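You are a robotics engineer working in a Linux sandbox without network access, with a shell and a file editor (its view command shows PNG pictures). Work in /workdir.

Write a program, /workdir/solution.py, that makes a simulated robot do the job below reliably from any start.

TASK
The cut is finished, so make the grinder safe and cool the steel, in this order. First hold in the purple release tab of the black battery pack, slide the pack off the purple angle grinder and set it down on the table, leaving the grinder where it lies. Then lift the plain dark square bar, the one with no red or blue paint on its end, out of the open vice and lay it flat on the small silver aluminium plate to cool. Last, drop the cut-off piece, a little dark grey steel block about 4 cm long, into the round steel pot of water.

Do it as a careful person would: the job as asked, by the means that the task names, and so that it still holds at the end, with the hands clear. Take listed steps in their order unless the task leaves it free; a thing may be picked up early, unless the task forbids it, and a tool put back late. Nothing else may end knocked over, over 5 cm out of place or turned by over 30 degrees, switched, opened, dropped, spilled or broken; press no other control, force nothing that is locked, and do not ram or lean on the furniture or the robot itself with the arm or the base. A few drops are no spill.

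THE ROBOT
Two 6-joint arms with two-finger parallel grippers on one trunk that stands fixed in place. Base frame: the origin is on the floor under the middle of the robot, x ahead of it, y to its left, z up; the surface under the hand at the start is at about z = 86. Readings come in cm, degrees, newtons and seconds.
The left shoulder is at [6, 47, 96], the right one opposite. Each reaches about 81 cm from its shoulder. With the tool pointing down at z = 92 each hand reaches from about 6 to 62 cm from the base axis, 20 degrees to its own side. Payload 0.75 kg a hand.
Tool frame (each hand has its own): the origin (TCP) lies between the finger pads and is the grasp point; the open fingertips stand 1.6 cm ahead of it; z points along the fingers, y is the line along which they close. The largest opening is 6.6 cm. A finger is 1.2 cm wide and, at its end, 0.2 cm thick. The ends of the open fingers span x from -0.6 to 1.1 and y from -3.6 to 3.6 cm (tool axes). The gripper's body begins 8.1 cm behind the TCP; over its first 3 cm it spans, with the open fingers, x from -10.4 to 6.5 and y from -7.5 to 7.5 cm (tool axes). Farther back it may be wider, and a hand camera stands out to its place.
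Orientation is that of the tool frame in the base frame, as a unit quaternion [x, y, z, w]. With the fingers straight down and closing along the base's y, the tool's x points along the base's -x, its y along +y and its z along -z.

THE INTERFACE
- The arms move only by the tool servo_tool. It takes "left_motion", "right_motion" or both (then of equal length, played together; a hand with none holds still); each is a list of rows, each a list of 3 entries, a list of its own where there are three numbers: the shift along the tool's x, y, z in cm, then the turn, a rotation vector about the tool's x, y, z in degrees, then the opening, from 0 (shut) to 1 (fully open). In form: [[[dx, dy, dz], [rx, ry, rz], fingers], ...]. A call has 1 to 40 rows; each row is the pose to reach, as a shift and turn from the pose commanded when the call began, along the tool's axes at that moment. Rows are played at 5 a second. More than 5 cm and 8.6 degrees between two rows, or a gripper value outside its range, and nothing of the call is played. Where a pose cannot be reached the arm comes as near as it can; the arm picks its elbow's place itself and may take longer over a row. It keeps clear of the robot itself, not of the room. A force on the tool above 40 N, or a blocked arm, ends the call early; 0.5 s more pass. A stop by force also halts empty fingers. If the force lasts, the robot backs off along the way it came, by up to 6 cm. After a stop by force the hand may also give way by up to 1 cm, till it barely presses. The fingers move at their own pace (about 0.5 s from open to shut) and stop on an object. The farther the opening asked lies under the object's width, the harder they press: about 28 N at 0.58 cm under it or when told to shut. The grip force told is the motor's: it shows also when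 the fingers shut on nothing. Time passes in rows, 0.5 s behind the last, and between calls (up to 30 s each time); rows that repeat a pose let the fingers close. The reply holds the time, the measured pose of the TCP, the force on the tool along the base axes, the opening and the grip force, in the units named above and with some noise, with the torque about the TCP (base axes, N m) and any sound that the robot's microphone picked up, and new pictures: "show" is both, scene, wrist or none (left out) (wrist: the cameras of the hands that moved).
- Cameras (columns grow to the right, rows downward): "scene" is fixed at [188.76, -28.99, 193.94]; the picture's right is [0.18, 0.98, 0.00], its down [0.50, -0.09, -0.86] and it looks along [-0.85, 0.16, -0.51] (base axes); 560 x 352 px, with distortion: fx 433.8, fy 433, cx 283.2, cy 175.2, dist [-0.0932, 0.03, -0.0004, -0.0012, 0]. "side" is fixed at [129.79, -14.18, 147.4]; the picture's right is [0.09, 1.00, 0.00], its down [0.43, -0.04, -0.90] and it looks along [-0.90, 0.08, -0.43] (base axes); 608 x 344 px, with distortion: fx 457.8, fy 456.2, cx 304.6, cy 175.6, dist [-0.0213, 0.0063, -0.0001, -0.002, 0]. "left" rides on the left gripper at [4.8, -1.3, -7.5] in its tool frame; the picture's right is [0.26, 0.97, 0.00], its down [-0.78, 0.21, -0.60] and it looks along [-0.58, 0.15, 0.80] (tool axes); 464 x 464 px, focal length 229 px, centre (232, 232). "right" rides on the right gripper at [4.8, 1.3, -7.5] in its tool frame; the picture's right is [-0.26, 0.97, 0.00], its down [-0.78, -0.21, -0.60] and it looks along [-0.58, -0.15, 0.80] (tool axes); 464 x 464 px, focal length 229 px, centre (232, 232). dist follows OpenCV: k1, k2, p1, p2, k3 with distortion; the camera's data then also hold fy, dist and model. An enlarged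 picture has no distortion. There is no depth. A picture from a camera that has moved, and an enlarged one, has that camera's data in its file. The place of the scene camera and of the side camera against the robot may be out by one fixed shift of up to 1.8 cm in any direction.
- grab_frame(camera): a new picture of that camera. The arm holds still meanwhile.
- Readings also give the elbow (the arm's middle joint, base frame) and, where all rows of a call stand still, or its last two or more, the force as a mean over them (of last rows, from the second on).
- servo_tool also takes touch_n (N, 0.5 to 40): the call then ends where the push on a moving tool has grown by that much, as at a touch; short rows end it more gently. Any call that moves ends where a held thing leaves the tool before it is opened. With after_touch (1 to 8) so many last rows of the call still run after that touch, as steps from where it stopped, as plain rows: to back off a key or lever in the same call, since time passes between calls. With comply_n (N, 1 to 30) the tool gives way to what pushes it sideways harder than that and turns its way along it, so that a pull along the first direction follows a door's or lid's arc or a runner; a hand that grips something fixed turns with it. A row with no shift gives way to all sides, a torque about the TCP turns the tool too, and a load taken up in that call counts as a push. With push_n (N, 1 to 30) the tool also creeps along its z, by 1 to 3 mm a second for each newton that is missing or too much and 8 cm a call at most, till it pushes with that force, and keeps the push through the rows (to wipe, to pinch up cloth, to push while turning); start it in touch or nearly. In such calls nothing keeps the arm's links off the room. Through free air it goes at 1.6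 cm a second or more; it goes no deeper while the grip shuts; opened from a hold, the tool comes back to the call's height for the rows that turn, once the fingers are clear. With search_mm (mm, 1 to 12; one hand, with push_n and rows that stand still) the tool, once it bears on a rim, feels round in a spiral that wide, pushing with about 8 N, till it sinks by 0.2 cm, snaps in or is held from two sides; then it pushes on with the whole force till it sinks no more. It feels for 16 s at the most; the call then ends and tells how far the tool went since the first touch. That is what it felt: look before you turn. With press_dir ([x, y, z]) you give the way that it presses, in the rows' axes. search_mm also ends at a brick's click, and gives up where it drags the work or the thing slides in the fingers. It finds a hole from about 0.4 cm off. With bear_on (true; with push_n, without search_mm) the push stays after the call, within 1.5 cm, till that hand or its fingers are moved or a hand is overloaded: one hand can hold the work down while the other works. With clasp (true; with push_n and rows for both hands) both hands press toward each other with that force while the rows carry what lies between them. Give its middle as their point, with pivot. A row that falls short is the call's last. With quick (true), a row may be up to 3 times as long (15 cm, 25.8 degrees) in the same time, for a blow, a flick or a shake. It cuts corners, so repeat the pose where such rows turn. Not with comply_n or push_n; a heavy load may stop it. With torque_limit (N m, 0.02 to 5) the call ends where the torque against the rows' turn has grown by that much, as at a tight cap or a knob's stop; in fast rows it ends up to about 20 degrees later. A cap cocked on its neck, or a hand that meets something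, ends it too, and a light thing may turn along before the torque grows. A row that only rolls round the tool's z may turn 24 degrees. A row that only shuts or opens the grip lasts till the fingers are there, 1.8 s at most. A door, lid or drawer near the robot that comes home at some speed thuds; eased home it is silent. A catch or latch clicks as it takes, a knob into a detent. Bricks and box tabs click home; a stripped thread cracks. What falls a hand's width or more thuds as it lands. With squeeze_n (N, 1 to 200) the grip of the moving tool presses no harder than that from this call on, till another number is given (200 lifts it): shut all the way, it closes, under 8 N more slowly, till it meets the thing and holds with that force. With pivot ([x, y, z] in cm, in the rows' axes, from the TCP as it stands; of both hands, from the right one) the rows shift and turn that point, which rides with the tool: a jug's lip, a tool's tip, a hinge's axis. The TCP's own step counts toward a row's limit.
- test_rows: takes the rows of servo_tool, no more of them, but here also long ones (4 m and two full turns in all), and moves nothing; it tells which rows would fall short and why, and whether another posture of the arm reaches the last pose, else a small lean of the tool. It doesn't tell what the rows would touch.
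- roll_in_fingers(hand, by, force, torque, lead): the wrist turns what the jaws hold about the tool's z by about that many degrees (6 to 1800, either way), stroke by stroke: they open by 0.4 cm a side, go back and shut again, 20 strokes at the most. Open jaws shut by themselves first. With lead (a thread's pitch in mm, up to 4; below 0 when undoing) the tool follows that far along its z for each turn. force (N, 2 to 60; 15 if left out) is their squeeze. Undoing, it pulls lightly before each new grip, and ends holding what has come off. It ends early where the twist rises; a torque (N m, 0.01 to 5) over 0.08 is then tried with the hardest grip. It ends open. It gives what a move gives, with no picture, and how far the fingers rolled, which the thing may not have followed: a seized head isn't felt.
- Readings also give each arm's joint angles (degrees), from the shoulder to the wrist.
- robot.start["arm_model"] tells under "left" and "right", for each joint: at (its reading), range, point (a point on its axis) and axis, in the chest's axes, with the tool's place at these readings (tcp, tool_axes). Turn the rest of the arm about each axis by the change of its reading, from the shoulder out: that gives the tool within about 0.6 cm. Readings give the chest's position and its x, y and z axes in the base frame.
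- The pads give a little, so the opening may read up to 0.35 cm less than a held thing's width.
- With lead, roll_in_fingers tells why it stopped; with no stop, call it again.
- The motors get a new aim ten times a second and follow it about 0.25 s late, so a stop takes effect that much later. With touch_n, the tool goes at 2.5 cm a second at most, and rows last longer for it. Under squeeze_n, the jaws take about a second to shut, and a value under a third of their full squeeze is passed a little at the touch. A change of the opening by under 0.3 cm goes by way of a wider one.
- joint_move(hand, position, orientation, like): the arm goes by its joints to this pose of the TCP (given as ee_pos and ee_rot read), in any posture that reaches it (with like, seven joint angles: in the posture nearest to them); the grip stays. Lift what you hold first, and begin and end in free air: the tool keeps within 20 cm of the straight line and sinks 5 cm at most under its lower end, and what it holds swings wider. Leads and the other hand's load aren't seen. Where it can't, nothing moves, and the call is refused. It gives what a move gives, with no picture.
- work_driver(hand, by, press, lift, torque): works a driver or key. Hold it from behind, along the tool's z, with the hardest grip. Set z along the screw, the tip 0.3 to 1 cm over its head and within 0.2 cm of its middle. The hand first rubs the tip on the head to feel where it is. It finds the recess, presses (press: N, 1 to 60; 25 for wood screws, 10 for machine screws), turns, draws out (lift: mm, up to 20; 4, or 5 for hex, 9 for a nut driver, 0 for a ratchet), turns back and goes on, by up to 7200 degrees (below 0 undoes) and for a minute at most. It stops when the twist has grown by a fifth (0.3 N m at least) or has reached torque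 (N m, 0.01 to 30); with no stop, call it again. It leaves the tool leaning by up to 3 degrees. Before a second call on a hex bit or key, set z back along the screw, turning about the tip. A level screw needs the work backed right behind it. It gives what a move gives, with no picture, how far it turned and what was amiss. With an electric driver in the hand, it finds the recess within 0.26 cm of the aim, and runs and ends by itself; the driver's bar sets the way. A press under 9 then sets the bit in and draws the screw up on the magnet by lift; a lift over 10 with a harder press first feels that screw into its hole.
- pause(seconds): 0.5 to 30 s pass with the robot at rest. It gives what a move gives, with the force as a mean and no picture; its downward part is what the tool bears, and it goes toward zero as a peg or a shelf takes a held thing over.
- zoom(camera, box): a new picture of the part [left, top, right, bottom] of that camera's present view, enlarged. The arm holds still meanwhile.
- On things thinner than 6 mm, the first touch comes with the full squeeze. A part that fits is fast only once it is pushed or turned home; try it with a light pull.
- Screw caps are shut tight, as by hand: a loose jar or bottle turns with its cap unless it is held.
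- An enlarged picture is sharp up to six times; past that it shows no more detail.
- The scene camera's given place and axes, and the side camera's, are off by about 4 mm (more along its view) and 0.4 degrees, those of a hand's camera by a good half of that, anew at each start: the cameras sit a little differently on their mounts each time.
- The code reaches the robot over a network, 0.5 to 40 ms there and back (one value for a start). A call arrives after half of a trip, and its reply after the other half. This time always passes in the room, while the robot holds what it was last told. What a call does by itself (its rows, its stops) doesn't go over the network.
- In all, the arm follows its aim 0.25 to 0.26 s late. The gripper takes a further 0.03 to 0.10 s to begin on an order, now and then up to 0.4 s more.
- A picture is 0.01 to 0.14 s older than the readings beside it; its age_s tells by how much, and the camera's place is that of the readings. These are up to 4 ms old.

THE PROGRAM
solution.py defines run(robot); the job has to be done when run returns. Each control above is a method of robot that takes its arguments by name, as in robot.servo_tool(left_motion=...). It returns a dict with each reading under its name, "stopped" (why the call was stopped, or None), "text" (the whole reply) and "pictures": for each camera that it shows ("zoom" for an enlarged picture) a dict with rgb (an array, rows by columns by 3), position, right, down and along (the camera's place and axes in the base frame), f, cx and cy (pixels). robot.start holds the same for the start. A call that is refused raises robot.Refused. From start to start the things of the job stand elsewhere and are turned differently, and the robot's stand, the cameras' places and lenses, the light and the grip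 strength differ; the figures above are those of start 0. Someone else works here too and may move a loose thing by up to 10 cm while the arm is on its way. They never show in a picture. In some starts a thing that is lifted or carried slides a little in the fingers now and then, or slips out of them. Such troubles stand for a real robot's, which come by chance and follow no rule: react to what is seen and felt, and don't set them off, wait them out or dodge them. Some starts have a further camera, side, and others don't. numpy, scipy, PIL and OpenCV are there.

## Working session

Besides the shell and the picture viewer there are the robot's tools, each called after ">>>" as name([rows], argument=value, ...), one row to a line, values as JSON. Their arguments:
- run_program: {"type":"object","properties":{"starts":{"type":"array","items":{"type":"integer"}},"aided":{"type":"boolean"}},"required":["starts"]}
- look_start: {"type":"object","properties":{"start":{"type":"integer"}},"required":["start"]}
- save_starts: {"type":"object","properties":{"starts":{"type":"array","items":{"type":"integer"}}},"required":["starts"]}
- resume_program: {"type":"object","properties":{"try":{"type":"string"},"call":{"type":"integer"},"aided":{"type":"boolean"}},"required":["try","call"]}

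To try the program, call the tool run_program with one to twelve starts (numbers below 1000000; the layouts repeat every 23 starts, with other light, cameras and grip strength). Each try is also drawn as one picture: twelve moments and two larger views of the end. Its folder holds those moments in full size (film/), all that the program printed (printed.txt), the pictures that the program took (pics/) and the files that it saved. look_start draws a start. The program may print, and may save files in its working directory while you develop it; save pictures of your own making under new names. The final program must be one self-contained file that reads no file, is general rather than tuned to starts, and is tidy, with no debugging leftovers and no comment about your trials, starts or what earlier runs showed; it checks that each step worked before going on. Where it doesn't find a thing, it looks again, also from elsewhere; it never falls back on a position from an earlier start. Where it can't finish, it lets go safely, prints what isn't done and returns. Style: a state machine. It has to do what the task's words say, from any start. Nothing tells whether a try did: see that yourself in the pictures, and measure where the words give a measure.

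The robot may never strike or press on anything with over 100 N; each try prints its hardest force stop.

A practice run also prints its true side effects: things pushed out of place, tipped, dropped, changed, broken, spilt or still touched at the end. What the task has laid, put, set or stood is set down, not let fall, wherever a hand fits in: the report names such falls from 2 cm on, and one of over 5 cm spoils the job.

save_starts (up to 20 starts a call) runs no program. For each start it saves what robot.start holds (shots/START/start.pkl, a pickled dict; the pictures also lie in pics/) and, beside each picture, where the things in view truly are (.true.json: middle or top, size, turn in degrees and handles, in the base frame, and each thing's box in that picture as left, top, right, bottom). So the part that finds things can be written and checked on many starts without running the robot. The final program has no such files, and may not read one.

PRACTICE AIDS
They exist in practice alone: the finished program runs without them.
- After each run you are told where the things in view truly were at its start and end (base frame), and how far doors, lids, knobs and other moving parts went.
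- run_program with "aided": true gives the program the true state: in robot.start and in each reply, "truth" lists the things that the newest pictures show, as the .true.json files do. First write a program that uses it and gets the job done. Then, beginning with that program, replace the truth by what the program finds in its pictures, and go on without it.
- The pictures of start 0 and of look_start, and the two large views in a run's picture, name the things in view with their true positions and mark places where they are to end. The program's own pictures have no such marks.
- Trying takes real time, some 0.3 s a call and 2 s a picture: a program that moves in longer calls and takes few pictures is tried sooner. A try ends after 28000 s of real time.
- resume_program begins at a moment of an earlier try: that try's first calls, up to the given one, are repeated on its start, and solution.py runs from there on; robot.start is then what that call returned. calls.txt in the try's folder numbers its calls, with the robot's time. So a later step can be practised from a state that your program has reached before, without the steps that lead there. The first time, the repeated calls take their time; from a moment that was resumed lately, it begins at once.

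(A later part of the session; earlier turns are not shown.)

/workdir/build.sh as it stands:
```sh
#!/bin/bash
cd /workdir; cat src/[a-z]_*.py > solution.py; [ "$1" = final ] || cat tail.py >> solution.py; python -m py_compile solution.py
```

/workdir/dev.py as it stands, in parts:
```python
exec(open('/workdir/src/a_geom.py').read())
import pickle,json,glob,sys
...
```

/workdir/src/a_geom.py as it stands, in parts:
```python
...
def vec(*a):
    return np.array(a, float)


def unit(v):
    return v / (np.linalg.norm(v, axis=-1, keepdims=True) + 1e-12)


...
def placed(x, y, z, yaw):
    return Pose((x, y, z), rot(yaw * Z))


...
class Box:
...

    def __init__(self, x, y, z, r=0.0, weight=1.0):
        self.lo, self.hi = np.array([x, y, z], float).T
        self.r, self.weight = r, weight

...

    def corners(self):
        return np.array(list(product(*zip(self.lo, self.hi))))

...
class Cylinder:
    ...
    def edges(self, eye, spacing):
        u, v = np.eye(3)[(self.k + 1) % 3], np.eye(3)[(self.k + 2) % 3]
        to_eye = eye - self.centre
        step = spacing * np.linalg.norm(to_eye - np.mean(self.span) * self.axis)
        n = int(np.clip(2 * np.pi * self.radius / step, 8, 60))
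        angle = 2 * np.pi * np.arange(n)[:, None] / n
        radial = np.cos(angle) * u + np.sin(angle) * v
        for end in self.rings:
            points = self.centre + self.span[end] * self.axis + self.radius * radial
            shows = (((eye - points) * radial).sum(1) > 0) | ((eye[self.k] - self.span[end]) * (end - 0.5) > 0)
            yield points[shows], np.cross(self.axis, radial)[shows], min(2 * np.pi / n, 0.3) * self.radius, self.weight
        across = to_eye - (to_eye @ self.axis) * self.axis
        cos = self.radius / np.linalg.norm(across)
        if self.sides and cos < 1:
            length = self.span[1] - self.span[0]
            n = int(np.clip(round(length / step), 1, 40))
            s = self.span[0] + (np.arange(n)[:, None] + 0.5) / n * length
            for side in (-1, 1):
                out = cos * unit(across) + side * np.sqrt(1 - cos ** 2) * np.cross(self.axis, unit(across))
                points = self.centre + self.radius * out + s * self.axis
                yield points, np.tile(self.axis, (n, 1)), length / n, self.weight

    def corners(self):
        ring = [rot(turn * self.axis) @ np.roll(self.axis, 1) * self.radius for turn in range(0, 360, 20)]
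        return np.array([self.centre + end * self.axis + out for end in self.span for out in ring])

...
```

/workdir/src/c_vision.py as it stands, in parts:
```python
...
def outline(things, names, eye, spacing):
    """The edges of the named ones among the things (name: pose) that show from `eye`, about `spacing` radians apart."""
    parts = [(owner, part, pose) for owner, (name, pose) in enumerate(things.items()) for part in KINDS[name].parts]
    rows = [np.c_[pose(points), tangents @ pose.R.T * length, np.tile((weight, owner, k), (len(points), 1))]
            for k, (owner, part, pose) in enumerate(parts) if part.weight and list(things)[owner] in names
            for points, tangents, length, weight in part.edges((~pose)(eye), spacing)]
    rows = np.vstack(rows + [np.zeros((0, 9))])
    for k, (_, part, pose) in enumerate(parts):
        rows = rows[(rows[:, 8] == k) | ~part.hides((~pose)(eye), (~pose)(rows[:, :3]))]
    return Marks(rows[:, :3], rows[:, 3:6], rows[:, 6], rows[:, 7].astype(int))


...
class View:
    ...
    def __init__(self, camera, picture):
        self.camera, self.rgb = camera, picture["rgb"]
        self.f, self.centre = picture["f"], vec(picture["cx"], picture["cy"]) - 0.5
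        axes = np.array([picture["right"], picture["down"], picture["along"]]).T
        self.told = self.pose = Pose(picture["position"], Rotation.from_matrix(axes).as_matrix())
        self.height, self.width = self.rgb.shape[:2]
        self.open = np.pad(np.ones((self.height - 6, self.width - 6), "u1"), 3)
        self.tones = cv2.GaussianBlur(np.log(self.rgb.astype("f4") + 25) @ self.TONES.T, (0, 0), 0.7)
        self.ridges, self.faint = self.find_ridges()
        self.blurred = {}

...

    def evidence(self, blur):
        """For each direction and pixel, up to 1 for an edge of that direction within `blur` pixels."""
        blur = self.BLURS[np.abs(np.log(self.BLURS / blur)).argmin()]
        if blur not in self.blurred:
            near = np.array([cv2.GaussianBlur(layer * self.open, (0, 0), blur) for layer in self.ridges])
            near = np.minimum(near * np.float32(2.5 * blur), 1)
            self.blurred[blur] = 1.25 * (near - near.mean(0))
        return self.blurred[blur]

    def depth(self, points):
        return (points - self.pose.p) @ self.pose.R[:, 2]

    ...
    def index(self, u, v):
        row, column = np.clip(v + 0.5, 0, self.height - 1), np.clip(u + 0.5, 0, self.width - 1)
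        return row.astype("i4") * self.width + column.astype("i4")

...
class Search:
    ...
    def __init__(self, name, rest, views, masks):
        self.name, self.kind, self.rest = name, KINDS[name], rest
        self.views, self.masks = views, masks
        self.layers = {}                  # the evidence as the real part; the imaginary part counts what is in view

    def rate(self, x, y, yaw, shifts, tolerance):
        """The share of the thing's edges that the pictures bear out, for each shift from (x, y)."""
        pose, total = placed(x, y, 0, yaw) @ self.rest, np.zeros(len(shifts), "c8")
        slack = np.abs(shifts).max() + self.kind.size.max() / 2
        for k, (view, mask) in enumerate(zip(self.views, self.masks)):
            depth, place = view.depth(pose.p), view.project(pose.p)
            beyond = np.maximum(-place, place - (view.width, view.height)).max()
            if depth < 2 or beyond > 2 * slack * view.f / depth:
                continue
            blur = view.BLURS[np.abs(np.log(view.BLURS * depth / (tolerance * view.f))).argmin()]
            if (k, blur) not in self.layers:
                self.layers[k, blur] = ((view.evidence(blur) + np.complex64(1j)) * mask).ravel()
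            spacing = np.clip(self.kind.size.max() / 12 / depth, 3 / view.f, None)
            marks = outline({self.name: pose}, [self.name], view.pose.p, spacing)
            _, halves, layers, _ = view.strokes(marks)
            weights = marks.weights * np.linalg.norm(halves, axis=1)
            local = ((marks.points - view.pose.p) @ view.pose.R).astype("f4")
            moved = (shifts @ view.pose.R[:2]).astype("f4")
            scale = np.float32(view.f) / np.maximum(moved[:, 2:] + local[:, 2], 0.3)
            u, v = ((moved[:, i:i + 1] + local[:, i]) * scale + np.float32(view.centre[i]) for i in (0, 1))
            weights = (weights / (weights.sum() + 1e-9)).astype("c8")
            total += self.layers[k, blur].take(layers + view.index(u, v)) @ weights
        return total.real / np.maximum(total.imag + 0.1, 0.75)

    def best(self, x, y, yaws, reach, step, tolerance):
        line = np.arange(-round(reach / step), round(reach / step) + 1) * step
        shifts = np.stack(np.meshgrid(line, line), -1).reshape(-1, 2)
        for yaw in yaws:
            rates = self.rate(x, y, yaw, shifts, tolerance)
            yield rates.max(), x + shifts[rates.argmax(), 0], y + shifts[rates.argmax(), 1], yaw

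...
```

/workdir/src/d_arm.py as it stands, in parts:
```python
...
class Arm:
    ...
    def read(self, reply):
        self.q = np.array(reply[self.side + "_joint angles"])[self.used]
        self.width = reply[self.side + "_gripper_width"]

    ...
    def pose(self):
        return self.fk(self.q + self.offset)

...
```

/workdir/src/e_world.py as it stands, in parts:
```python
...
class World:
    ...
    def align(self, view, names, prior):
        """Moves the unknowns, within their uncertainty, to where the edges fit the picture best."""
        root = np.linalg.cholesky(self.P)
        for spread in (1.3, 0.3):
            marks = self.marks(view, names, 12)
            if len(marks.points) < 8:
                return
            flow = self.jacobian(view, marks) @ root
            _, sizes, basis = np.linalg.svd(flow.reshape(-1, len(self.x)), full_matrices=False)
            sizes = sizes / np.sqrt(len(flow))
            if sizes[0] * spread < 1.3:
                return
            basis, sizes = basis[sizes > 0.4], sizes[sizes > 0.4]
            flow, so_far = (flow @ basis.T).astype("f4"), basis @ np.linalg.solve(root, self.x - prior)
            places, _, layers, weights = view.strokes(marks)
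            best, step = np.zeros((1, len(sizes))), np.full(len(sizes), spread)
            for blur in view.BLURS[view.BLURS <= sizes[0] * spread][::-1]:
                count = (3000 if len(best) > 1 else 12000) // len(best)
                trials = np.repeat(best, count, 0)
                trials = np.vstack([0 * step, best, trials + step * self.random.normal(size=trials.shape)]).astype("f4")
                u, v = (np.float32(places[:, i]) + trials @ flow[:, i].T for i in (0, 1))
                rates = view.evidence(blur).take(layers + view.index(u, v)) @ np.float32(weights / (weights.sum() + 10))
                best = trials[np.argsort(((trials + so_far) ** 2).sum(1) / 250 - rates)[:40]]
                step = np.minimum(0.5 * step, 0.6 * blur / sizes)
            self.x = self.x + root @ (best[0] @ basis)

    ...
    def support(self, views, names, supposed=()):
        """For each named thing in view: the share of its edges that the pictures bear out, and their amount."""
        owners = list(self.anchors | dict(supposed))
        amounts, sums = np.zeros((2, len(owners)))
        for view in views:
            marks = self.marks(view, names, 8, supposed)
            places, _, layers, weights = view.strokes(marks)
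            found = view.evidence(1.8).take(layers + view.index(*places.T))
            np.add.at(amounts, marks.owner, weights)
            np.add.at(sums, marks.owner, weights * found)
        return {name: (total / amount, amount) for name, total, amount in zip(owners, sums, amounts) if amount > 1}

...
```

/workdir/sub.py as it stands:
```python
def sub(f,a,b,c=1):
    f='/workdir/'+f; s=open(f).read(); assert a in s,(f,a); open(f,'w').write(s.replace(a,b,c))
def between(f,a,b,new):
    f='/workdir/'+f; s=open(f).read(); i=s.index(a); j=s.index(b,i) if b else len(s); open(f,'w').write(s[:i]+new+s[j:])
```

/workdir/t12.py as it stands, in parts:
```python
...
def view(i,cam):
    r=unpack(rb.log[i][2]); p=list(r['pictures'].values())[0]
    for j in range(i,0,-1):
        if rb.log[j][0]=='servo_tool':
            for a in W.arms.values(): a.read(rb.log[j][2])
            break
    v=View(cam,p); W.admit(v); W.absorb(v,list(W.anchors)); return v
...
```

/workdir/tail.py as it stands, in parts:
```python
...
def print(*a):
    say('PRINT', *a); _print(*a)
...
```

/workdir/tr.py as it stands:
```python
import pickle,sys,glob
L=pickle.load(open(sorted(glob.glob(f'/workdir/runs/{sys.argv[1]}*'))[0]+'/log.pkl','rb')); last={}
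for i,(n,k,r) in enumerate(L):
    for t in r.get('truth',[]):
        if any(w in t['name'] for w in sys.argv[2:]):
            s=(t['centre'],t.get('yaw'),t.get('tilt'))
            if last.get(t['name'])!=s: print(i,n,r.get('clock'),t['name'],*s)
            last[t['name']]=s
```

```bash
cd /workdir && cp -r src src_bak_041 && cat > /tmp/ed.py <<'EOF'
import sys; sys.path.insert(0,'/workdir')
from sub import *
between('src/a_geom.py','''    def __init__(self, x, y, z, r=0.0''','    def corners(self):','''    # For each of the twelve edges: its direction, and the normals of the two faces that meet there.
    EDGES = np.stack([np.roll(np.eye(3), -k, 0) * vec(1, i, j)[:, None]
                      for k, i, j in product(range(3), (-1, 1), (-1, 1))], 1)

    def __init__(self, x, y, z, r=0.0, weight=1.0):
        self.lo, self.hi = np.array([x, y, z], float).T
        self.r, self.weight = r, weight

    def edges(self, eye, spacing):
        """Runs of points on the edges that face the eye, with the stretch and the weight of each point."""
        (along, a, b), half = self.EDGES, (self.hi - self.lo) / 2 - self.r
        middles, lengths = (self.lo + self.hi) / 2 + (a + b) * half, 2 * along @ half
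        to_eye = eye - middles
        facing = (np.array([a, b]) * to_eye).sum(2) > self.r
        counts = np.clip(np.round(lengths / (spacing * np.linalg.norm(to_eye, axis=1))), 1, 40).astype(int)
        out = unit(np.where(facing.all(0)[:, None], a + b, np.cross(along, to_eye)))
        out = out * np.sign((out * (a + b)).sum(1, keepdims=True))
        weights = self.weight * np.where(facing.all(0), 0.7 if self.r < 0.1 else 0.3, 1)
        edge, k = np.nonzero(np.arange(40) < (counts * facing.any(0))[:, None])
        spans = (along * (lengths / counts)[:, None])[edge]
        yield (middles + self.r * out)[edge] + (k + 0.5 - counts[edge] / 2)[:, None] * spans, spans, weights[edge]

''')
sub('src/a_geom.py','''            yield points[shows], np.cross(self.axis, radial)[shows], min(2 * np.pi / n, 0.3) * self.radius, self.weight
''','''            yield points[shows], np.cross(self.axis, radial)[shows] * min(2 * np.pi / n, 0.3) * self.radius, self.weight
''')
sub('src/a_geom.py','''                points = self.centre + self.radius * out + s * self.axis
                yield points, np.tile(self.axis, (n, 1)), length / n, self.weight
''','''                points = self.centre + self.radius * out + s * self.axis
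                yield points, np.tile(self.axis * length / n, (n, 1)), self.weight
''')
sub('src/c_vision.py','''    rows = [np.c_[pose(points), tangents @ pose.R.T * length, np.tile((weight, owner, k), (len(points), 1))]
''','''    rows = [np.column_stack([pose(points), spans @ pose.R.T, *(np.full(len(points), n) for n in (weight, owner, k))])
''')
sub('src/c_vision.py','for points, tangents, length, weight in','for points, spans, weight in')
between('src/c_vision.py','    def evidence(self','    def depth(','''    def evidence(self, blur, cells):
        """For each cell (a direction and a pixel), up to 1 for an edge of that direction within `blur` pixels."""
        blur = self.BLURS[np.abs(np.log(self.BLURS / blur)).argmin()]
        if blur not in self.percents:
            near = np.array([cv2.GaussianBlur(layer * self.open, (0, 0), blur) for layer in self.ridges])
            near = np.minimum(near * np.float32(2.5 * blur), 1)
            self.percents[blur] = np.rint(125 * (near - near.mean(0))).astype("i1")
        return self.percents[blur].take(cells) * np.float32(0.01)

''')
sub('src/c_vision.py','self.blurred = {}','self.percents = {}')
between('src/c_vision.py','        self.layers = {}','\n    def rate','')
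sub('src/c_vision.py','''        pose, total = placed(x, y, 0, yaw) @ self.rest, np.zeros(len(shifts), "c8")
''','''        pose, (found, seen) = placed(x, y, 0, yaw) @ self.rest, np.zeros((2, len(shifts)))
''')
sub('src/c_vision.py','for k, (view, mask) in enumerate(zip(self.views, self.masks)):','for view, mask in zip(self.views, self.masks):')
between('src/c_vision.py','            blur = view.BLURS[np.abs(np.log(view.BLURS * depth','            spacing = np.clip','')
between('src/c_vision.py','            weights = (weights / (weights.sum() + 1e-9)).astype("c8")','\n    def best','''            pixels, weights = view.index(u, v), (weights / (weights.sum() + 1e-9)).astype("f4")
            shown = mask.take(pixels).astype("f4")
            found += (shown * view.evidence(tolerance * view.f / depth, layers + pixels)) @ weights
            seen += shown @ weights
        return found / np.maximum(seen + 0.1, 0.75)
''')
sub('src/e_world.py','''                u, v = (np.float32(places[:, i]) + trials @ flow[:, i].T for i in (0, 1))
                rates = view.evidence(blur).take(layers + view.index(u, v)) @ np.float32(weights / (weights.sum() + 10))
''','''                cells = (layers + view.index(*(np.float32(places[:, i]) + batch @ flow[:, i].T for i in (0, 1)))
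                         for batch in np.array_split(trials, 16))
                rates = np.concatenate([view.evidence(blur, batch) @ weights for batch in cells])
''')
sub('src/e_world.py','''            best, step = np.zeros((1, len(sizes)))''','''            weights = np.float32(weights / (weights.sum() + 10))
            best, step = np.zeros((1, len(sizes)))''')
sub('src/e_world.py','view.evidence(1.8).take(layers + view.index(*places.T))','view.evidence(1.8, layers + view.index(*places.T))')
EOF
python /tmp/ed.py; awk 'length > 120 {print FILENAME":"FNR": "$0}' src/*.py
cat > /tmp/cmp.py <<'EOF'
import glob,numpy as np
def load(d):
    G={}; exec(''.join(open(f).read() for f in sorted(glob.glob(f'/workdir/{d}/[a-z]_*.py'))),G); return G
A,B=load('src_bak_041'),load('src'); rng=np.random.default_rng(0); worst=0
for i in range(60):
    eye=rng.normal(size=3)*40+(0,0,40)
    out=[G['outline']({n:G['placed'](5*k,3*k,0,17*k) for k,n in enumerate(G['KINDS'])},list(G['KINDS']),eye,0.02) for G in (A,B)]
    assert len(out[0].points)==len(out[1].points),(len(out[0].points),len(out[1].points))
    worst=max(worst,*[np.abs(a-b).max() for a,b in zip(*out)])
print('worst',worst)
EOF
python /tmp/cmp.py; PROF=1 python replay.py 041_start107 4 | cut -c1-150; python replay.py 041_start107 200
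```

```text
worst 7.105427357601002e-15
base MB 98.8984375
         3518979 function calls (3488619 primitive calls) in 25.810 seconds

   Ordered by: internal time
   List reduced from 312 to 18 due to restriction <18>

   ncalls  tottime  percall  cumtime  percall filename:lineno(function)
      851    2.711    0.003   20.104    0.024 sol:390(rate)
     6701    2.704    0.000    2.704    0.000 {method 'take' of 'numpy.ndarray' objects}
     7371    1.998    0.000    1.998    0.000 sol:406(<genexpr>)
    15242    1.178    0.000    3.123    0.000 sol:91(edges)
     3712    1.139    0.000    2.465    0.001 sol:344(index)
   130843    1.057    0.000    1.057    0.000 {method 'reduce' of 'numpy.ufunc' objects}
     3441    1.003    0.000    3.185    0.001 sol:320(evidence)
     2721    0.905    0.000    9.984    0.004 sol:267(outline)
    61362    0.869    0.000    0.869    0.000 {method 'astype' of 'numpy.ndarray' objects}
     7368    0.828    0.000    1.176    0.000 sol:156(hides)
        4    0.800    0.200    1.881    0.470 sol:301(find_ridges)
       48    0.657    0.014    0.657    0.014 {filter2D}
   171880    0.547    0.000    0.547    0.000 {built-in method numpy.array}
    66062    0.535    0.000    0.577    0.000 sol:56(__call__)
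    11745    0.530    0.000    0.916    0.000 sol:108(hides)
    10482    0.524    0.000    2.027    0.000 sol:130(edges)


calls 5 of 119 peak MB 245.28125 cpu 33.813557374
  grinder with pack [ 53.13 -20.8   86.  ] 0.5
  vice [53.15 -0.31 86.  ] 0.0
  pot [33.97 -0.4  86.  ] 0.0
  bar [48.49  2.17 94.5 ] 89.9
  plate [61.9  26.76 86.  ] -1.3
  piece [44.76 17.41 86.  ] 17.1
[(350, 560, 3)]
base MB 98.87890625
calls 118 of 119 peak MB 264.953125 cpu 94.987599193
  vice [52.24 -0.1  86.  ] -0.4
  pot [32.96 -0.   86.  ] 0.0
  plate [61.14 26.91 86.  ] -1.9
  grinder [ 52.57 -20.43  86.  ] -0.2
  pack [ 39.92 -31.76  86.  ] -0.3
  bar [61.21 26.95 86.4 ] 148.6
  piece [ 3.353e+01 -3.000e-02  8.600e+01] -24.7
[(350, 560, 3)]
```

```bash
cd /workdir && sed -n '/== grip_piece/,/== drop_piece/p' runs/041_start111/out.txt | grep -v 'view\|firm' | cut -c1-190; python tr.py 041_start111 sample | tail -22
```

```text
== grip_piece call 86 t 1061
   grip ('left', array([0.  , 0.  , 1.94]), array([ 0.  , -0.21, -0.98]), array([-0.  ,  0.98, -0.21]), np.float64(6.2))
   raised [-0.15 -0.33  9.96] [-0.11 -0.01 10.  ]
   go left [48.35 11.27 94.79] z [ 0.14 -0.16 -0.98] q [ 38.  34.  63.   7.  72. -11.] err [ 0.05 -0.09 -0.19]
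      line 90 [48.9  10.67 90.87] err [-0.13  0.13  0.04] [-0.03 -0.41  0.08] F [ 3.  -1.3  5.8] w 6.15
      line 92 [49.31 10.2  87.94] err [-0.03 -0.1  -0.33] [-0.24  0.02  0.12] F [-10.9   9.3   2.2] w 6.15
      line 93 [49.31 10.2  87.94] err [ 0.02  0.02 -0.1 ] [0.01 0.19 0.16] F [-4.3  3.2 -6.7] w 6.15
      grip 0 3.88
      line 95 [49.38 10.22 90.85] err [ 0.05  0.09 -0.38] [0.45 0.55 0.19] F [ 1.7 -0.9 -8.6] w 3.88
   held [('steel sa', [49.2, 9.6, 89.2], 2)]
   ! 96 stopped in row 6 (left hand): the held thing left the tool; the commanded pose is now the measured one None
PRINT grip_piece: stopped in row 6 (left hand): the held thing left the tool; the commanded pose is now the measured one
== recover call 96 t 1098
      grip 6.20 6.23
   let go
== find_piece call 98 t 1102
   go left [ 44.08  19.87 103.85] z [ 0.17 -0.3  -0.94] q [ 30.   7.  85.  14.  69. -32.] err [-0.12  0.12  1.3 ]
   leads piece 0.68[ 0.15  0.67 -0.44] 0.45[-10.44  -9.37 -21.14] 0.34[-11.12 -10.73  67.42]
   sees piece True 0.76 [ 0.17  0.73 -0.57]
== grip_piece call 102 t 1120
   grip ('left', array([0.  , 0.  , 1.94]), array([ 0.21,  0.  , -0.98]), array([0.98, 0.  , 0.21]), np.float64(3.4000000000000004))
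   go left [46.59 11.17 94.79] z [ 0.2   0.07 -0.98] q [  44.   34.   59.   -7.   80. -116.] err [ 0.05 -0.04  1.67]
      line 105 [47.39 11.37 90.87] err [ 0.03 -0.05  0.08] [ 0.02 -0.39 -0.1 ] F [ 1.2 -2.5  6. ] w 3.43
      line 107 [47.99 11.55 87.94] err [ 0.07  0.01 -0.11] [-0.29 -0.01  0.22] F [ 3.2 -1.9  5.3] w 3.43
      grip 0 1.08
      line 109 [48.06 11.56 90.83] err [ 0.08 -0.08 -0.22] [-0.11  0.29 -0.1 ] F [ 0.  -0.9 -9.3] w 1.08
   held [('steel sa', [47.9, 10.9, 89.4], 90)]
   ! 110 stopped in row 6 (left hand): the held thing left the tool; the commanded pose is now the measured one None
PRINT grip_piece: stopped in row 6 (left hand): the held thing left the tool; the commanded pose is now the measured one
== recover call 110 t 1152
      grip 3.40 3.39
   let go
== find_piece call 112 t 1157
   go left [ 47.39  21.33 103.85] z [ 0.   -0.34 -0.94] q [ 23.  17.  71.  23.  82. -69.] err [-0.12  0.25  1.36]
   leads piece 0.73[0.23 0.62 0.28] 0.32[-15.08  -9.29 -31.14] 0.23[ 0.4  12.95 55.29]
   sees piece True 0.81 [ 0.27  0.64 -0.06]
== grip_piece call 116 t 1182
   grip ('left', array([0.  , 0.  , 1.96]), array([ 0.41,  0.  , -0.91]), array([-0.91,  0.  , -0.41]), np.float64(3.4000000000000004))
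   raised [-0.09  0.02  4.99] [ 0.06 -0.09  5.01]
   go left [48.88 10.06 94.35] z [ 0.36  0.2  -0.91] q [ 48.  41.  52. -19.  82.  79.] err [ 0.   -0.16  0.17]
      line 120 [50.29 10.8  90.7 ] err [-0.02  0.    0.32] [-0.41 -0.35  0.13] F [ 2.4 -3.7  5.4] w 3.39
      line 122 [50.28 10.8  90.7 ] err [ 0.03 -0.07 -0.13] [ 0.05  0.15 -0.01] F [-18.3  17.7  -2.6] w 3.39
      line 123 [51.34 11.39 87.96] err [ 0.01 -0.02 -0.25] [ 0.29  0.14 -0.02] F [ 0.2 -2.7  8.6] w 3.39
      line 124 [51.34 11.39 87.96] err [-0.   -0.01 -0.2 ] [-0.09  0.21  0.16] F [ 18.3 -19.1  -0.2] w 3.41
      grip 0 1.11
      line 126 [51.39 11.46 90.75] err [ 0.01  0.01 -0.38] [0.07 0.45 0.24] F [ 0.1 -0.9 -9.4] w 1.11
   held [('steel sa', [51.2, 11.0, 89.2], 0)]
      line 127 [50.02 10.68 94.04] err [0.11 0.03 0.18] [-0.46  0.04  0.24] F [ 0.8  0.2 -9.2] w 1.11
== drop_piece call 127 t 1240
0 start 0.0 steel sample [49.1, 9.5, 86.6] -138.0 0
94 servo_tool 322.3 steel sample [49.2, 9.5, 86.6] -139.0 0
95 servo_tool 325.4 steel sample [49.2, 9.6, 89.2] -138.0 2
96 servo_tool 328.3 steel sample [47.8, 10.9, 86.6] -161.0 90
109 servo_tool 369.5 steel sample [47.9, 10.9, 89.4] -161.0 90
110 servo_tool 372.0 steel sample [51.1, 10.8, 86.6] -151.0 0
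125 servo_tool 432.9 steel sample [51.1, 10.9, 86.6] -151.0 0
126 servo_tool 435.5 steel sample [51.2, 11.0, 89.2] -150.0 0
127 servo_tool 438.1 steel sample [49.8, 10.2, 92.9] -150.0 1
128 zoom None steel sample [49.8, 10.2, 93.0] -150.0 1
130 servo_tool 450.1 steel sample [34.8, -3.6, 109.5] 150.0 12
131 servo_tool 452.5 steel sample [34.6, -3.0, 103.3] 150.0 11
135 servo_tool 460.9 steel sample [36.9, -4.6, 99.8] 150.0 12
136 zoom None steel sample [36.9, -4.6, 99.9] 150.0 12
137 zoom None steel sample [37.0, -4.6, 99.9] 150.0 12
139 servo_tool 468.1 steel sample [38.1, -5.2, 97.3] 150.0 11
140 servo_tool 470.4 steel sample [38.5, -5.3, 87.0] 157.0 0
```

```bash
cd /workdir && sed -n '/== grip_bar/,/== lay_bar/p' runs/041_start104/out.txt | cut -c1-190;  python tr.py 041_start104 "steel bar" | head; for s in 100 102; do grep -B6 'PRINT grip_piece' runs/041_start$s/out.txt | cut -c1-190; done
```

```text
== grip_bar call 50 t 893
   grip ('left', array([5.5 , 0.  , 1.29]), array([-0.67, -0.  , -0.74]), array([ 0.74,  0.  , -0.67]), np.float64(3.4000000000000004))
   go left [ 47.41   6.68 112.3 ] z [ 0.32 -0.56 -0.77] q [ 40.  20.  59.  15.  63. 157.] err [ 0.11  0.01 -0.03]
   view 21 call 56 scene vice 0.79/248 pot 0.77/105 bar 0.94/83 plate 1.00/34 piece 0.82/11 grind 0.95/44
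   view 22 call 56 side vice 0.78/272 pot 0.90/99 bar 0.87/58 piece 0.75/19 grind 0.66/66 pack 0.73/52
   view 23 call 56 left vice 0.75/166 pot 0.78/55 bar 0.95/44 piece 0.61/11 grind 0.83/42 pack 0.71/48 [-1.35 -0.29 -0.39  3.12  2.17  1.32] 0.41
   grip ('left', array([6.  , 0.  , 1.35]), array([-0.57,  0.  , -0.82]), array([-0.82,  0.  ,  0.57]), np.float64(3.4000000000000004))
   go left [ 52.57   7.74 101.59] z [-0.   -0.57 -0.82] q [ 32.  43.  39.  27.  78. 119.] err [ 0.11 -0.35  0.14]
   view 24 call 58 left vice 0.80/179 pot 0.76/43 bar 0.80/69 plate 0.91/23 piece 0.79/6 [-1.26 -0.23 -0.34  2.65  1.81  1.67] 0.39
   firm bar True 0.80 0.00 [ 0.03  0.08 -0.01]
      line 59 [52.63  5.3  98.31] err [ 0.02  0.08 -0.96] [0.2  0.78 0.1 ] F [ 3.7 -1.5  6.6] w 3.40
   view 25 call 60 left vice 0.79/188 pot 0.82/16 bar 0.90/72 plate 0.97/11 piece 0.61/5 [-1.18 -0.2  -0.31  2.54  1.68  1.69] 0.38
   firm bar True 0.90 0.00 [0.05 0.04 0.  ]
      line 61 [52.65  5.26 98.31] err [-0.09 -0.07 -0.94] [0.66 0.47 0.19] F [-0.2  0.2 -8.7] w 3.40
      line 62 [52.65  5.26 98.31] err [-0.2  -0.23 -0.13] [-0.14  0.15 -0.34] F [ 0.9 -1.4 -7.8] w 3.40
      line 63 [52.65  5.26 98.31] err [-0.02 -0.05  0.56] [ 0.06 -0.42 -0.19] F [-4.2  1.2 -8. ] w 3.40
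      line 64 [52.65  3.54 95.85] err [ 0.22 -0.04  0.5 ] [-0.75 -0.53  0.32] F [-4.7  4.5  3.8] w 3.40
      line 65 [52.65  3.54 95.85] err [-0.21  0.17 -0.85] [ 1.01  0.83 -0.27] F [-24.3  17.8  -5.2] w 3.40
PRINT grip_bar: the fingers did not get round the bar
== recover call 65 t 1033
      grip 3.40 3.40
   let go
== find_bar call 67 t 1038
   view 26 call 69 scene vice 0.89/56 bar 0.84/35 plate 0.96/79
   view 27 call 69 side vice 0.82/113 pot 1.01/6 plate 0.96/83 piece 0.74/13
   firm plate True 0.96 0.00 [ 0.09  0.17 -0.3 ]
   firm bar True 0.67 0.00 [0.05 0.04 0.  ]
   firm bar True 0.67 0.00 [0.05 0.04 0.  ]
== grip_bar call 69 t 1043
   grip ('left', array([5.5 , 0.  , 1.29]), array([-0.67, -0.  , -0.74]), array([ 0.74,  0.  , -0.67]), np.float64(3.4000000000000004))
   raised [0.22 2.76 4.16] [ 0.11 -0.09  5.06]
   go left [ 52.65   7.72 100.99] z [ 0.   -0.67 -0.74] q [ 30.  38.  52.  35.  70. -69.] err [0.07 0.2  0.23]
   view 28 call 72 left vice 0.74/204 pot 0.61/29 bar 0.78/49 grind 0.82/6 [-1.32 -0.2  -0.29  2.66  1.54  1.65] 0.32
   firm bar True 0.78 0.00 [0.02 0.06 0.02]
      line 73 [52.61  5.06 98.02] err [0.22 0.16 0.35] [-0.24 -0.38  0.1 ] F [-22.2  14.3  -3.7] w 3.40
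   view 29 call 74 left vice 0.71/208 pot 0.83/10 bar 0.79/56 grind 0.73/7 [-1.26 -0.15 -0.28  2.59  1.51  1.7 ] 0.31
   firm bar True 0.79 0.00 [0.02 0.06 0.02]
      line 75 [52.61  5.07 98.02] err [-0.06 -0.17 -0.06] [ 0.02 -0.24 -0.07] F [ 4.7 -2.6  5.6] w 3.40
      line 76 [52.61  3.06 95.79] err [ 0.21 -0.24  0.17] [-0.02 -0.5  -0.04] F [-22.5  16.   -3.5] w 3.40
      line 77 [52.61  3.06 95.79] err [-0.04 -0.18 -0.34] [ 0.11  0.22 -0.12] F [ 28.1 -19.2   1. ] w 3.40
      grip 0 1.13
      line 79 [52.59  2.9  98.39] err [ 0.01  0.12 -0.78] [0.54 0.4  0.36] F [ -4.3   3.3 -10.4] w 1.13
   held [('square s', [52.6, -2.4, 96.5], 10)]
      line 80 [ 52.61   5.66 100.62] err [-0.11 -0.09  0.01] [ 0.19 -0.23  0.04] F [ 28.9 -18.1   0.7] w 1.13
== lay_bar call 80 t 1105
0 start 0.0 square steel bar [52.6, -2.5, 95.1] 90.0 0
52 servo_tool 161.5 thin steel bar [75.0, 13.0, 86.4] -180.0 0
79 servo_tool 265.7 square steel bar [52.6, -2.4, 96.5] 90.0 10
80 servo_tool 267.8 square steel bar [52.6, 0.3, 98.7] 90.0 19
82 zoom None square steel bar [52.6, 0.4, 98.7] 90.0 19
83 servo_tool 276.9 square steel bar [58.3, 27.0, 97.6] 110.0 24
83 servo_tool 276.9 flat steel bar [85.0, 60.0, 86.3] -180.0 0
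84 servo_tool 279.3 square steel bar [58.0, 28.7, 92.5] 113.0 33
85 zoom None square steel bar [58.0, 28.7, 92.4] 113.0 33
86 zoom None square steel bar [57.9, 28.7, 92.4] 113.0 32
      line 85 [37.88 12.63 87.94] err [ 0.03 -0.19 -0.2 ] [-0.26  0.37 -0.08] F [ 3.7 -2.6  6.4] w 3.35
      line 86 [37.88 12.63 87.94] err [-0.06 -0.08 -0.41] [ 0.05  0.28 -0.05] F [ 14.  -12.9  -2.5] w 3.35
      grip 0 1.12
      line 88 [37.8  12.62 90.54] err [ 0.02  0.02 -0.07] [0.23 0.12 0.06] F [-1.6  1.3 -9.5] w 1.12
   held [('steel sa', [38.1, 12.8, 89.5], 0)]
   ! 89 stopped in row 6 (left hand): the held thing left the tool; the commanded pose is now the measured one None
PRINT grip_piece: stopped in row 6 (left hand): the held thing left the tool; the commanded pose is now the measured one
      line 84 [33.53 15.08 90.85] err [-0.05 -0.06  0.03] [-0.21 -0.19 -0.11] F [ 2.6 -3.   6.8] w 3.36
   view 39 call 85 left pot 0.79/6 plate 0.73/5 piece 0.90/33 [-0.22 -0.22  0.06  1.27 -0.78 -0.68] 0.38
   firm piece True 0.90 0.00 [0.03 0.07 0.28]
      line 86 [33.53 15.07 87.85] err [ 0.02 -0.06 -0.08] [-0.05 -0.02  0.11] F [ 2.2 -3.4  7.2] w 3.36
      grip 0 1.11
   ! 88 stopped in row 9 (left hand): the held thing left the tool; the commanded pose is now the measured one None
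PRINT grip_piece: stopped in row 9 (left hand): the held thing left the tool; the commanded pose is now the measured one
```

```bash
cd /workdir && ./build.sh
```

```text
(no output)
```

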